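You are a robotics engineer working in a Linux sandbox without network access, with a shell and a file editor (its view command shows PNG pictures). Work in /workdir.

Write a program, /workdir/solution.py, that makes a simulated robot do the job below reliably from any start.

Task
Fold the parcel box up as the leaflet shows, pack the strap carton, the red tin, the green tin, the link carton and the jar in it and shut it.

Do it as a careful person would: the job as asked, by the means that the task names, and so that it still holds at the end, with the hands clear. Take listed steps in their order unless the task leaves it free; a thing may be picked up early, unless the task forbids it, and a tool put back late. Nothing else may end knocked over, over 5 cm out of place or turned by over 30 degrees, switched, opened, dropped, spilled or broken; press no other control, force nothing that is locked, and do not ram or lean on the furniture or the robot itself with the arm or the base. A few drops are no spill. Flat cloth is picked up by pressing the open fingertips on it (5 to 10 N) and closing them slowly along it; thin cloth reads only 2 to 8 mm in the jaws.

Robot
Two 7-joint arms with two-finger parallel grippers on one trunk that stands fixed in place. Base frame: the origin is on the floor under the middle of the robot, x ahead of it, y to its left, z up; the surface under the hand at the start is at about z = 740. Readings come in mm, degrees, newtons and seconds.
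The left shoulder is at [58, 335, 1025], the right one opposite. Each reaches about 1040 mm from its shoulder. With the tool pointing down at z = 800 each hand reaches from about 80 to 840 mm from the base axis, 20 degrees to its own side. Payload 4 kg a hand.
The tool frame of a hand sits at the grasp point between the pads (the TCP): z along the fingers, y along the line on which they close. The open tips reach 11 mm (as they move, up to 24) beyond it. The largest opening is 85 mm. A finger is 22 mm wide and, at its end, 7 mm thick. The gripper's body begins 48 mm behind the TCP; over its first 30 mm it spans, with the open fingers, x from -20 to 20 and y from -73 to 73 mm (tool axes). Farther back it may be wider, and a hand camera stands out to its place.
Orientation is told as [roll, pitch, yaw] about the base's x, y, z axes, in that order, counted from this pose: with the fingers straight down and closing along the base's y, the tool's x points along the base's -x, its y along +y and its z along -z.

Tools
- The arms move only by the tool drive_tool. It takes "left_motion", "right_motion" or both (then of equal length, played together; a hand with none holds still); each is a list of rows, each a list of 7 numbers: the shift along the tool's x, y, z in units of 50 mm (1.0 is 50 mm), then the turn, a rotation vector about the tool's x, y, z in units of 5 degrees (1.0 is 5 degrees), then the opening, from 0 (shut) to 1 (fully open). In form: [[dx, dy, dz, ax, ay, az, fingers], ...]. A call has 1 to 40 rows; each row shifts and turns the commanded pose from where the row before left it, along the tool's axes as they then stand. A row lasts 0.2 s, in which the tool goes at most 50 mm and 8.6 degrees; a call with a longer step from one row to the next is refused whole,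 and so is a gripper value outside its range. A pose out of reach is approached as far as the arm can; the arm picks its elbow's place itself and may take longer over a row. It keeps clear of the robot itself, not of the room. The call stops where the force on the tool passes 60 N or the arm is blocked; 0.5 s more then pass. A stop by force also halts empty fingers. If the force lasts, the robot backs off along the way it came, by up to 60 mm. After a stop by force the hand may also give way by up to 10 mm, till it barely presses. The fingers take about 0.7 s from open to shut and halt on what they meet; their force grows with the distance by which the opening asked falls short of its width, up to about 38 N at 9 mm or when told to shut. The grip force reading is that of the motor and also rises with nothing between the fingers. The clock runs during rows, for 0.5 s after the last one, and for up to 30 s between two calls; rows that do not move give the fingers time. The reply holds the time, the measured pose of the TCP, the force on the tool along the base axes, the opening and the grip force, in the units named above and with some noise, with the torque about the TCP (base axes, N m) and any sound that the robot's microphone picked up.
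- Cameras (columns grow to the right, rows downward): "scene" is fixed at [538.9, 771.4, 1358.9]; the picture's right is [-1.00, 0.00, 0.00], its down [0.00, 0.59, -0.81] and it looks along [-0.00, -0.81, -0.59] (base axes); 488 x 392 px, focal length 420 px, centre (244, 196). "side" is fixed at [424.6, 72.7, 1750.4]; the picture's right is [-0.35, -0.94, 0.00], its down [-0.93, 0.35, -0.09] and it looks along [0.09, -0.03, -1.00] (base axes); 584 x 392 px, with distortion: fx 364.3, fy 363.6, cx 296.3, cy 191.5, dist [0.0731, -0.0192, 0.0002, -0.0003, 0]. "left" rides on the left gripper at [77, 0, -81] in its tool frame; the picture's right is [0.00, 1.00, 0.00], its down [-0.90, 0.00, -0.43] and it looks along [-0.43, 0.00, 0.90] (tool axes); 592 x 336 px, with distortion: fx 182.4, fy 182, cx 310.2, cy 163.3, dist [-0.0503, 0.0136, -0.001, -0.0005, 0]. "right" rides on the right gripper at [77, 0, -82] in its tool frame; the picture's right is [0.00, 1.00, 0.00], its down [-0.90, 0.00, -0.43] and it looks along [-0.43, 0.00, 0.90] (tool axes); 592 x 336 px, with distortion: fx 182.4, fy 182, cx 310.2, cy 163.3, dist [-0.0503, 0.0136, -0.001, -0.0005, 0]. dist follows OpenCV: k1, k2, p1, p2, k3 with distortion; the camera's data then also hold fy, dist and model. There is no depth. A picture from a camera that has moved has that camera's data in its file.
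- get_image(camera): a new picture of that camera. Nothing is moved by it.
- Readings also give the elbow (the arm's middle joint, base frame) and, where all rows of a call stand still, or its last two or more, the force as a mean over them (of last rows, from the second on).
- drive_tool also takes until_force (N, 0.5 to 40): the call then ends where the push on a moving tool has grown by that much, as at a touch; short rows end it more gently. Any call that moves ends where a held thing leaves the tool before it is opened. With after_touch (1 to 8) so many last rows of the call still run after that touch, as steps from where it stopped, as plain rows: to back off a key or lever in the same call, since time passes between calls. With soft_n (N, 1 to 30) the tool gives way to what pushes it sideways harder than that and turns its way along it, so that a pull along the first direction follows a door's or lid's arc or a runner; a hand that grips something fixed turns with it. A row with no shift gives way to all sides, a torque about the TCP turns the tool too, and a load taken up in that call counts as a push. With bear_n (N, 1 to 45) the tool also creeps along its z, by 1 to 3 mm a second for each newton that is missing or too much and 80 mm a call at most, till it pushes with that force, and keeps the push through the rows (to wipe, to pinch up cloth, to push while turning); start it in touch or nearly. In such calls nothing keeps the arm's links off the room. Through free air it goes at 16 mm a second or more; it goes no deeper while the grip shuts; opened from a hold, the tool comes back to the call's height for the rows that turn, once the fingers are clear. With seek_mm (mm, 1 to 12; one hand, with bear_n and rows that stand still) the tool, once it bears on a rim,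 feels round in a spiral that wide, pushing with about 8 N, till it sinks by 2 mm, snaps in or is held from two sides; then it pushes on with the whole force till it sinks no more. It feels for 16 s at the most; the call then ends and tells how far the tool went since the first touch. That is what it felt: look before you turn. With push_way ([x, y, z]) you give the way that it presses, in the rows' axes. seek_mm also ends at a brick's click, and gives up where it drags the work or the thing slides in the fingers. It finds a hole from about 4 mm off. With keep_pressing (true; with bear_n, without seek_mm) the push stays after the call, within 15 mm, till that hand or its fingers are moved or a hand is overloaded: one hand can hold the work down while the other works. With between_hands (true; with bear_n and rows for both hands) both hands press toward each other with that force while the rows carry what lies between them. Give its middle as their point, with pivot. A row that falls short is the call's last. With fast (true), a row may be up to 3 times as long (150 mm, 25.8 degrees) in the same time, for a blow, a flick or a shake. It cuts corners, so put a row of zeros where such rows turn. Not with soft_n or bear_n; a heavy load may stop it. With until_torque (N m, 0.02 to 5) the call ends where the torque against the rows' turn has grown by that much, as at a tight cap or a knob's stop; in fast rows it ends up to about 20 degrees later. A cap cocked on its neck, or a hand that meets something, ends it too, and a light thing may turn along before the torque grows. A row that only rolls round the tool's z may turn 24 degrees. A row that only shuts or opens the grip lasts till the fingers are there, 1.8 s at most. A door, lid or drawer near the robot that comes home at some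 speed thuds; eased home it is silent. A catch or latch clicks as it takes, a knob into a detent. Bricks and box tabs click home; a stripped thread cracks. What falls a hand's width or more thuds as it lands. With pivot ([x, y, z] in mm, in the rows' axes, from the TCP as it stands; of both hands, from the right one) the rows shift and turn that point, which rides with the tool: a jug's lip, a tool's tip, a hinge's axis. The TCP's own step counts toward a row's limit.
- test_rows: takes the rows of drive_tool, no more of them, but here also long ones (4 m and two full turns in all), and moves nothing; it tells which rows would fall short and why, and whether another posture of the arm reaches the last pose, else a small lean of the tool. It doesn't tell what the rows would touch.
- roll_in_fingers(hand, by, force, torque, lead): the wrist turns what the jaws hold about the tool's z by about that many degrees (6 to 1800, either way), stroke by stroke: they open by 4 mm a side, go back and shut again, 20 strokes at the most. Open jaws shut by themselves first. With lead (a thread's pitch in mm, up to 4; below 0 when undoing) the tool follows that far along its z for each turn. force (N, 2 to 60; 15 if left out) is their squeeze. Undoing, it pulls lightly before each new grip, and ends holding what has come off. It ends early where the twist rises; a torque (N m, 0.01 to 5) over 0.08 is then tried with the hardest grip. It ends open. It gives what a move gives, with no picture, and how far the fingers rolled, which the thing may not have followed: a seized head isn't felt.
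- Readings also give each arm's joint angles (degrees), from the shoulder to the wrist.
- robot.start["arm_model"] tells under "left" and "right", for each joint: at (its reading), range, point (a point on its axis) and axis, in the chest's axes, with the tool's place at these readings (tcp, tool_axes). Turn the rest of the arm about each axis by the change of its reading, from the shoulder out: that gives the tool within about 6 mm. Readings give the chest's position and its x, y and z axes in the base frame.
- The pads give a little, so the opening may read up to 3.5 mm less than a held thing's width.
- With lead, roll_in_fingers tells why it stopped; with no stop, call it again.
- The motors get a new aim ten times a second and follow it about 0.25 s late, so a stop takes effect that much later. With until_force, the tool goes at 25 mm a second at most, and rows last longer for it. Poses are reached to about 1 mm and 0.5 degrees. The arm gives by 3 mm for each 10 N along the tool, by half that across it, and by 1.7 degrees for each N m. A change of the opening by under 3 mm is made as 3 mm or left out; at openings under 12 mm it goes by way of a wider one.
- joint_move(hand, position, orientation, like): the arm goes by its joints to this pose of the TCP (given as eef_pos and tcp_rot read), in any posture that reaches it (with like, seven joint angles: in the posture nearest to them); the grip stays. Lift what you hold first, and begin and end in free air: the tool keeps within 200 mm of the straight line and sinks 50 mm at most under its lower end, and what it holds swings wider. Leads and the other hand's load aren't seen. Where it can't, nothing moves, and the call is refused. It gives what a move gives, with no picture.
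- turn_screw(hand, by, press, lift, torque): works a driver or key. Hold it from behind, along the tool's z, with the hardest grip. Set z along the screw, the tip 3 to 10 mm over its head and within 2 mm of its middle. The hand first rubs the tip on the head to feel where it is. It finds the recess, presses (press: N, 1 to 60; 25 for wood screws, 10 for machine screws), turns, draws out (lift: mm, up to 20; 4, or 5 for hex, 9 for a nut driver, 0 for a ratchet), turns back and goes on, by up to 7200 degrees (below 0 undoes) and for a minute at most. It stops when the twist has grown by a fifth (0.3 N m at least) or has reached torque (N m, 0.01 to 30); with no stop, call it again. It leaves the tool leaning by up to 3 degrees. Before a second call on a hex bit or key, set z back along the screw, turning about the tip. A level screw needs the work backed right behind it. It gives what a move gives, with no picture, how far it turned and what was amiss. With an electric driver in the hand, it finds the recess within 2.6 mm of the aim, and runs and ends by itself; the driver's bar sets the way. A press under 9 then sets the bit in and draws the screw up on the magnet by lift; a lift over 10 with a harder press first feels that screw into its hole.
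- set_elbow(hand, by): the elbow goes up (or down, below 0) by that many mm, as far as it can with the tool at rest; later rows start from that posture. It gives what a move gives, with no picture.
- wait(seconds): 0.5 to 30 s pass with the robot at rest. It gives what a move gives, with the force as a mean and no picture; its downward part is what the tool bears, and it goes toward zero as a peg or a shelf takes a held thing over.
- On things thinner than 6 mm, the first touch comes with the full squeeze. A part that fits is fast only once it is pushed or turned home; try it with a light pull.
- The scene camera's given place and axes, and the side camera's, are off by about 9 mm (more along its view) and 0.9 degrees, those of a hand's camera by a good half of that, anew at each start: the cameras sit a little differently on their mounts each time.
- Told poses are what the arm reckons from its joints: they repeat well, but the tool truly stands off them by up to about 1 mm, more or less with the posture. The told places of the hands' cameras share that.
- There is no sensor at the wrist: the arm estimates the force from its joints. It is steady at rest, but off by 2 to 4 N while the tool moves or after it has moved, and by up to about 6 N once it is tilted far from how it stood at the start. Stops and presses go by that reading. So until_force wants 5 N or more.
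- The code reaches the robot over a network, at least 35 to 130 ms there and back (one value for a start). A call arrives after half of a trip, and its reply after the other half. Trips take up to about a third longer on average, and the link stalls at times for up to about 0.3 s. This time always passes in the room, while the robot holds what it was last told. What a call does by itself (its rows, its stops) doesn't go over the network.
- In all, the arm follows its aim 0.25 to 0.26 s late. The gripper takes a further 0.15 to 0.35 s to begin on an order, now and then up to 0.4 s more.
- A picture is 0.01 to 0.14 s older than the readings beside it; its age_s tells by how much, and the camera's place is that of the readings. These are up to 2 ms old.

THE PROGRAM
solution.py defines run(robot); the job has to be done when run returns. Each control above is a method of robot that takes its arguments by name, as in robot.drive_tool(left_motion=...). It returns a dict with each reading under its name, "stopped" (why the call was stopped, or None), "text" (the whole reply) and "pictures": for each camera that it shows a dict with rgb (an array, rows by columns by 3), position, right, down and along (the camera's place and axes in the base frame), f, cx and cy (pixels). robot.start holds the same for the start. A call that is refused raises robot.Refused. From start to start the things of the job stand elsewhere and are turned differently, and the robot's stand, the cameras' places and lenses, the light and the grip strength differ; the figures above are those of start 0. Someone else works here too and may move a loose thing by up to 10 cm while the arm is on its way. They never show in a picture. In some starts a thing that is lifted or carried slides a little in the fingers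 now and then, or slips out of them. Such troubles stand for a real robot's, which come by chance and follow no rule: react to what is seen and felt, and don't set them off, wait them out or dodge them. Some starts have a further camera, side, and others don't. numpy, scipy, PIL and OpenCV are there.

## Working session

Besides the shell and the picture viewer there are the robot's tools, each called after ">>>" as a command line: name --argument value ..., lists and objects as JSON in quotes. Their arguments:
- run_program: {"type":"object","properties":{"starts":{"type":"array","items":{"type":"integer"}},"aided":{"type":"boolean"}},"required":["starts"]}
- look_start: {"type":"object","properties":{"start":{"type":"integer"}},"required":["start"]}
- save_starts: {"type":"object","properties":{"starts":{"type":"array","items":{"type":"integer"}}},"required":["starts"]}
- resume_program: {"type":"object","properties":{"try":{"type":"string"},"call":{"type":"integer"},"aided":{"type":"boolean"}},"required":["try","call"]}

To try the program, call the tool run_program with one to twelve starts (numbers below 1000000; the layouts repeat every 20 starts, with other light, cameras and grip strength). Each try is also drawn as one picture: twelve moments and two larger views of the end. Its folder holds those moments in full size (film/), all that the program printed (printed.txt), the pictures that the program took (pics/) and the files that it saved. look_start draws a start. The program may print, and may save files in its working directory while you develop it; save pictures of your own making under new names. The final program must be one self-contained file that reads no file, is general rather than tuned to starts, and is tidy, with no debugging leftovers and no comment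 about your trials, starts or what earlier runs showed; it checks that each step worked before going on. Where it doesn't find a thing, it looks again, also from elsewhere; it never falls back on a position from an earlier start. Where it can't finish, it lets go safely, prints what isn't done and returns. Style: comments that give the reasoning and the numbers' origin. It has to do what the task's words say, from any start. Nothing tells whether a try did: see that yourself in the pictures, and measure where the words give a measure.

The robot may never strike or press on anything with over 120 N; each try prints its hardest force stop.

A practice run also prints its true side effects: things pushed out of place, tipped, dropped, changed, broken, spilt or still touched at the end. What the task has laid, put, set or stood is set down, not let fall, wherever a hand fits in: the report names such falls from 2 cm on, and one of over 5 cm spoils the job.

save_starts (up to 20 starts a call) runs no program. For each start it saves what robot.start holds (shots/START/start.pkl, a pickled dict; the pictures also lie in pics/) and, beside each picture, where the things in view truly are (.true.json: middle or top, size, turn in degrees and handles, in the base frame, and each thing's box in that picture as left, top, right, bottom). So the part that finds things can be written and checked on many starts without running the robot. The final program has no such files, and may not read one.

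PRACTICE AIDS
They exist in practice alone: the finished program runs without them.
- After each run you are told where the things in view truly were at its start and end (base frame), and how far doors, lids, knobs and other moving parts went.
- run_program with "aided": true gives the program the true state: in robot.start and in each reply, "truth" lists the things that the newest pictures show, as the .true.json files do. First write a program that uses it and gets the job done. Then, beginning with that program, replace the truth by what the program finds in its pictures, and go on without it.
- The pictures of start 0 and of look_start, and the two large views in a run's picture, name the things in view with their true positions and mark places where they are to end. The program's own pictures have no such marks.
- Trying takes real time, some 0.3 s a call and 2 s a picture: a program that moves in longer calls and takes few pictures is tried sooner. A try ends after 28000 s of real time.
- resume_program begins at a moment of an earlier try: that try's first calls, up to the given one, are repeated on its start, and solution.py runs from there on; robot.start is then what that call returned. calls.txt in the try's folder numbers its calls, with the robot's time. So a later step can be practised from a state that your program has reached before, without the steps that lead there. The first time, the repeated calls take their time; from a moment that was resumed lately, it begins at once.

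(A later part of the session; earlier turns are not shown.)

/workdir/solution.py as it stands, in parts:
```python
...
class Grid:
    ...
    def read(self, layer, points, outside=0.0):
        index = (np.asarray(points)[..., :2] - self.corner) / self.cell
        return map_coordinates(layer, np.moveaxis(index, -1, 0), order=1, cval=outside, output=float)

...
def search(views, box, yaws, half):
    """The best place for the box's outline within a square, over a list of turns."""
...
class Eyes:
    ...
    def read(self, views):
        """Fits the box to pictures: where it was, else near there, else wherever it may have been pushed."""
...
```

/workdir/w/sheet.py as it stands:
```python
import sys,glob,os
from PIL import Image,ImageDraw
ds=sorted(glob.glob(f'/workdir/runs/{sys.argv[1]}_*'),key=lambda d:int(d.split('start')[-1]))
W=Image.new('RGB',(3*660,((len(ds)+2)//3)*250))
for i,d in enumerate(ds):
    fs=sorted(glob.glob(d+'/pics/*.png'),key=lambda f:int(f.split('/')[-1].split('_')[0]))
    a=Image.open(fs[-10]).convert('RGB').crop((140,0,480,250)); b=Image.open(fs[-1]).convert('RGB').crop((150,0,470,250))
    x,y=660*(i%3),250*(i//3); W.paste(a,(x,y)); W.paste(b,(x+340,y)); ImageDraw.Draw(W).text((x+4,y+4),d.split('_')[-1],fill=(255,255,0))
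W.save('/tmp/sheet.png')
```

```bash
cd /workdir; python3 w/sheet.py 160; ls runs/160_start1002/pics/*.png | sed 's/.*\///' | sort -n | tail -34 | tr '\n' ' '
```

```text
462_left.png 471_left.png 477_left.png 481_right.png 489_right.png 495_right.png 500_right.png 507_left.png 509_left.png 511_left.png 513_left.png 515_left.png 518_right.png 520_right.png 522_right.png 524_right.png 527_right.png 529_right.png 531_right.png 533_right.png 542_right.png 548_right.png 552_right.png 560_right.png 566_right.png 581_left.png 583_left.png 585_left.png 610_left.png 612_left.png 614_left.png 621_left.png 623_left.png 625_left.png 
```

View /tmp/sheet.png

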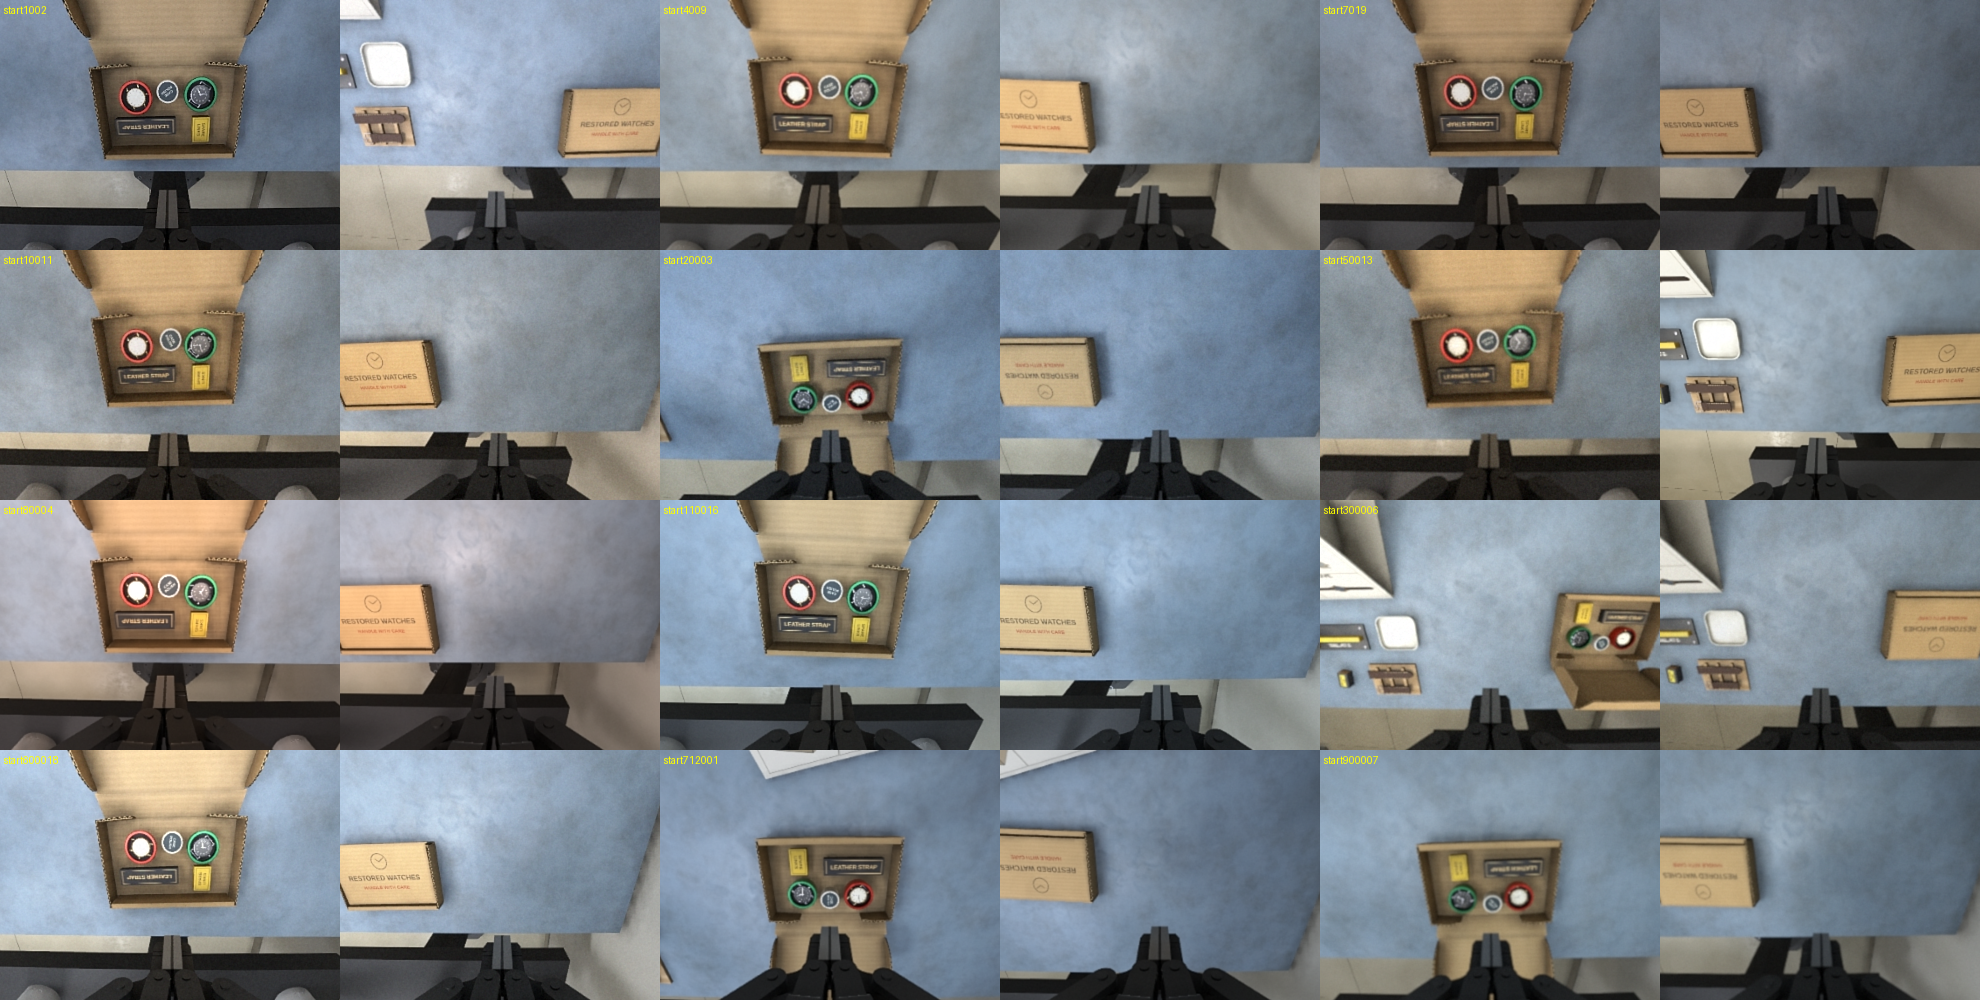

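```bash
cd /workdir; cmp solution.py runs/160_start1002/solution.py && cmp solution.py runs/159_start140/solution.py && echo same-as-tested
grep -n -E "open\(|pickle|truth|sys\.|os\.|imread|imwrite|np\.load|np\.save" solution.py; grep -n "print(" solution.py; grep -n -E "^(import|from)" solution.py
python3 - <<'E'
import ast,re,tokenize
s=open('/workdir/solution.py').read(); t=ast.parse(s)
names=[n.name for n in ast.walk(t) if isinstance(n,(ast.FunctionDef,ast.ClassDef))]+[x.id for n in t.body if isinstance(n,ast.Assign) for g in n.targets for x in ast.walk(g) if isinstance(x,ast.Name)]
print('unused:',[n for n in set(names) if len(re.findall(r'\b'+n+r'\b',s))<2 and not n.startswith('__')])
print([l.strip() for l in s.split('\n') if re.search(r'#.*\b(tried|trial|earlier|runs?|starts?|layouts?|showed|failed)\b',l)])
E
cat runs/159_*/printed.txt runs/160_*/printed.txt | cut -c1-110
```

```text
same-as-tested
1051:                print(f"{what}: {hitch}")
1936:        print(f"Gave up: {trouble}. Not done: {', '.join(stages)}.")
1941:            print(f"The {hand} hand could not be taken clear: {hitch}")
8:import re
9:from contextlib import suppress
10:from functools import partial
11:from itertools import product
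13:import cv2
14:import numpy as np
15:from scipy.ndimage import binary_fill_holes, map_coordinates
16:from scipy.spatial.transform import Rotation
unused: []
["if bend < -35:                               # it has flipped, and would run into its joints' ends", '# A grip that has failed would likely do so again.']
packing the jar: stopped in row 4 (right hand): the held thing left the tool; the commanded pose is now the me
packing the jar: stopped in row 15 (right hand): the held thing left the tool; the commanded pose is now the m
packing the red tin: stopped in row 4 (left hand): the held thing left the tool; the commanded pose is now the
packing the red tin: stopped in row 1 (left hand): the held thing left the tool; the commanded pose is now the
packing the link carton: the fingers missed it
packing the jar: it is no longer where it was
packing the link carton: stopped in row 8 (right hand): the held thing left the tool; the commanded pose is no
packing the strap carton: stopped in row 8 (left hand): the held thing left the tool; the commanded pose is no
packing the link carton: the fingers missed it
```

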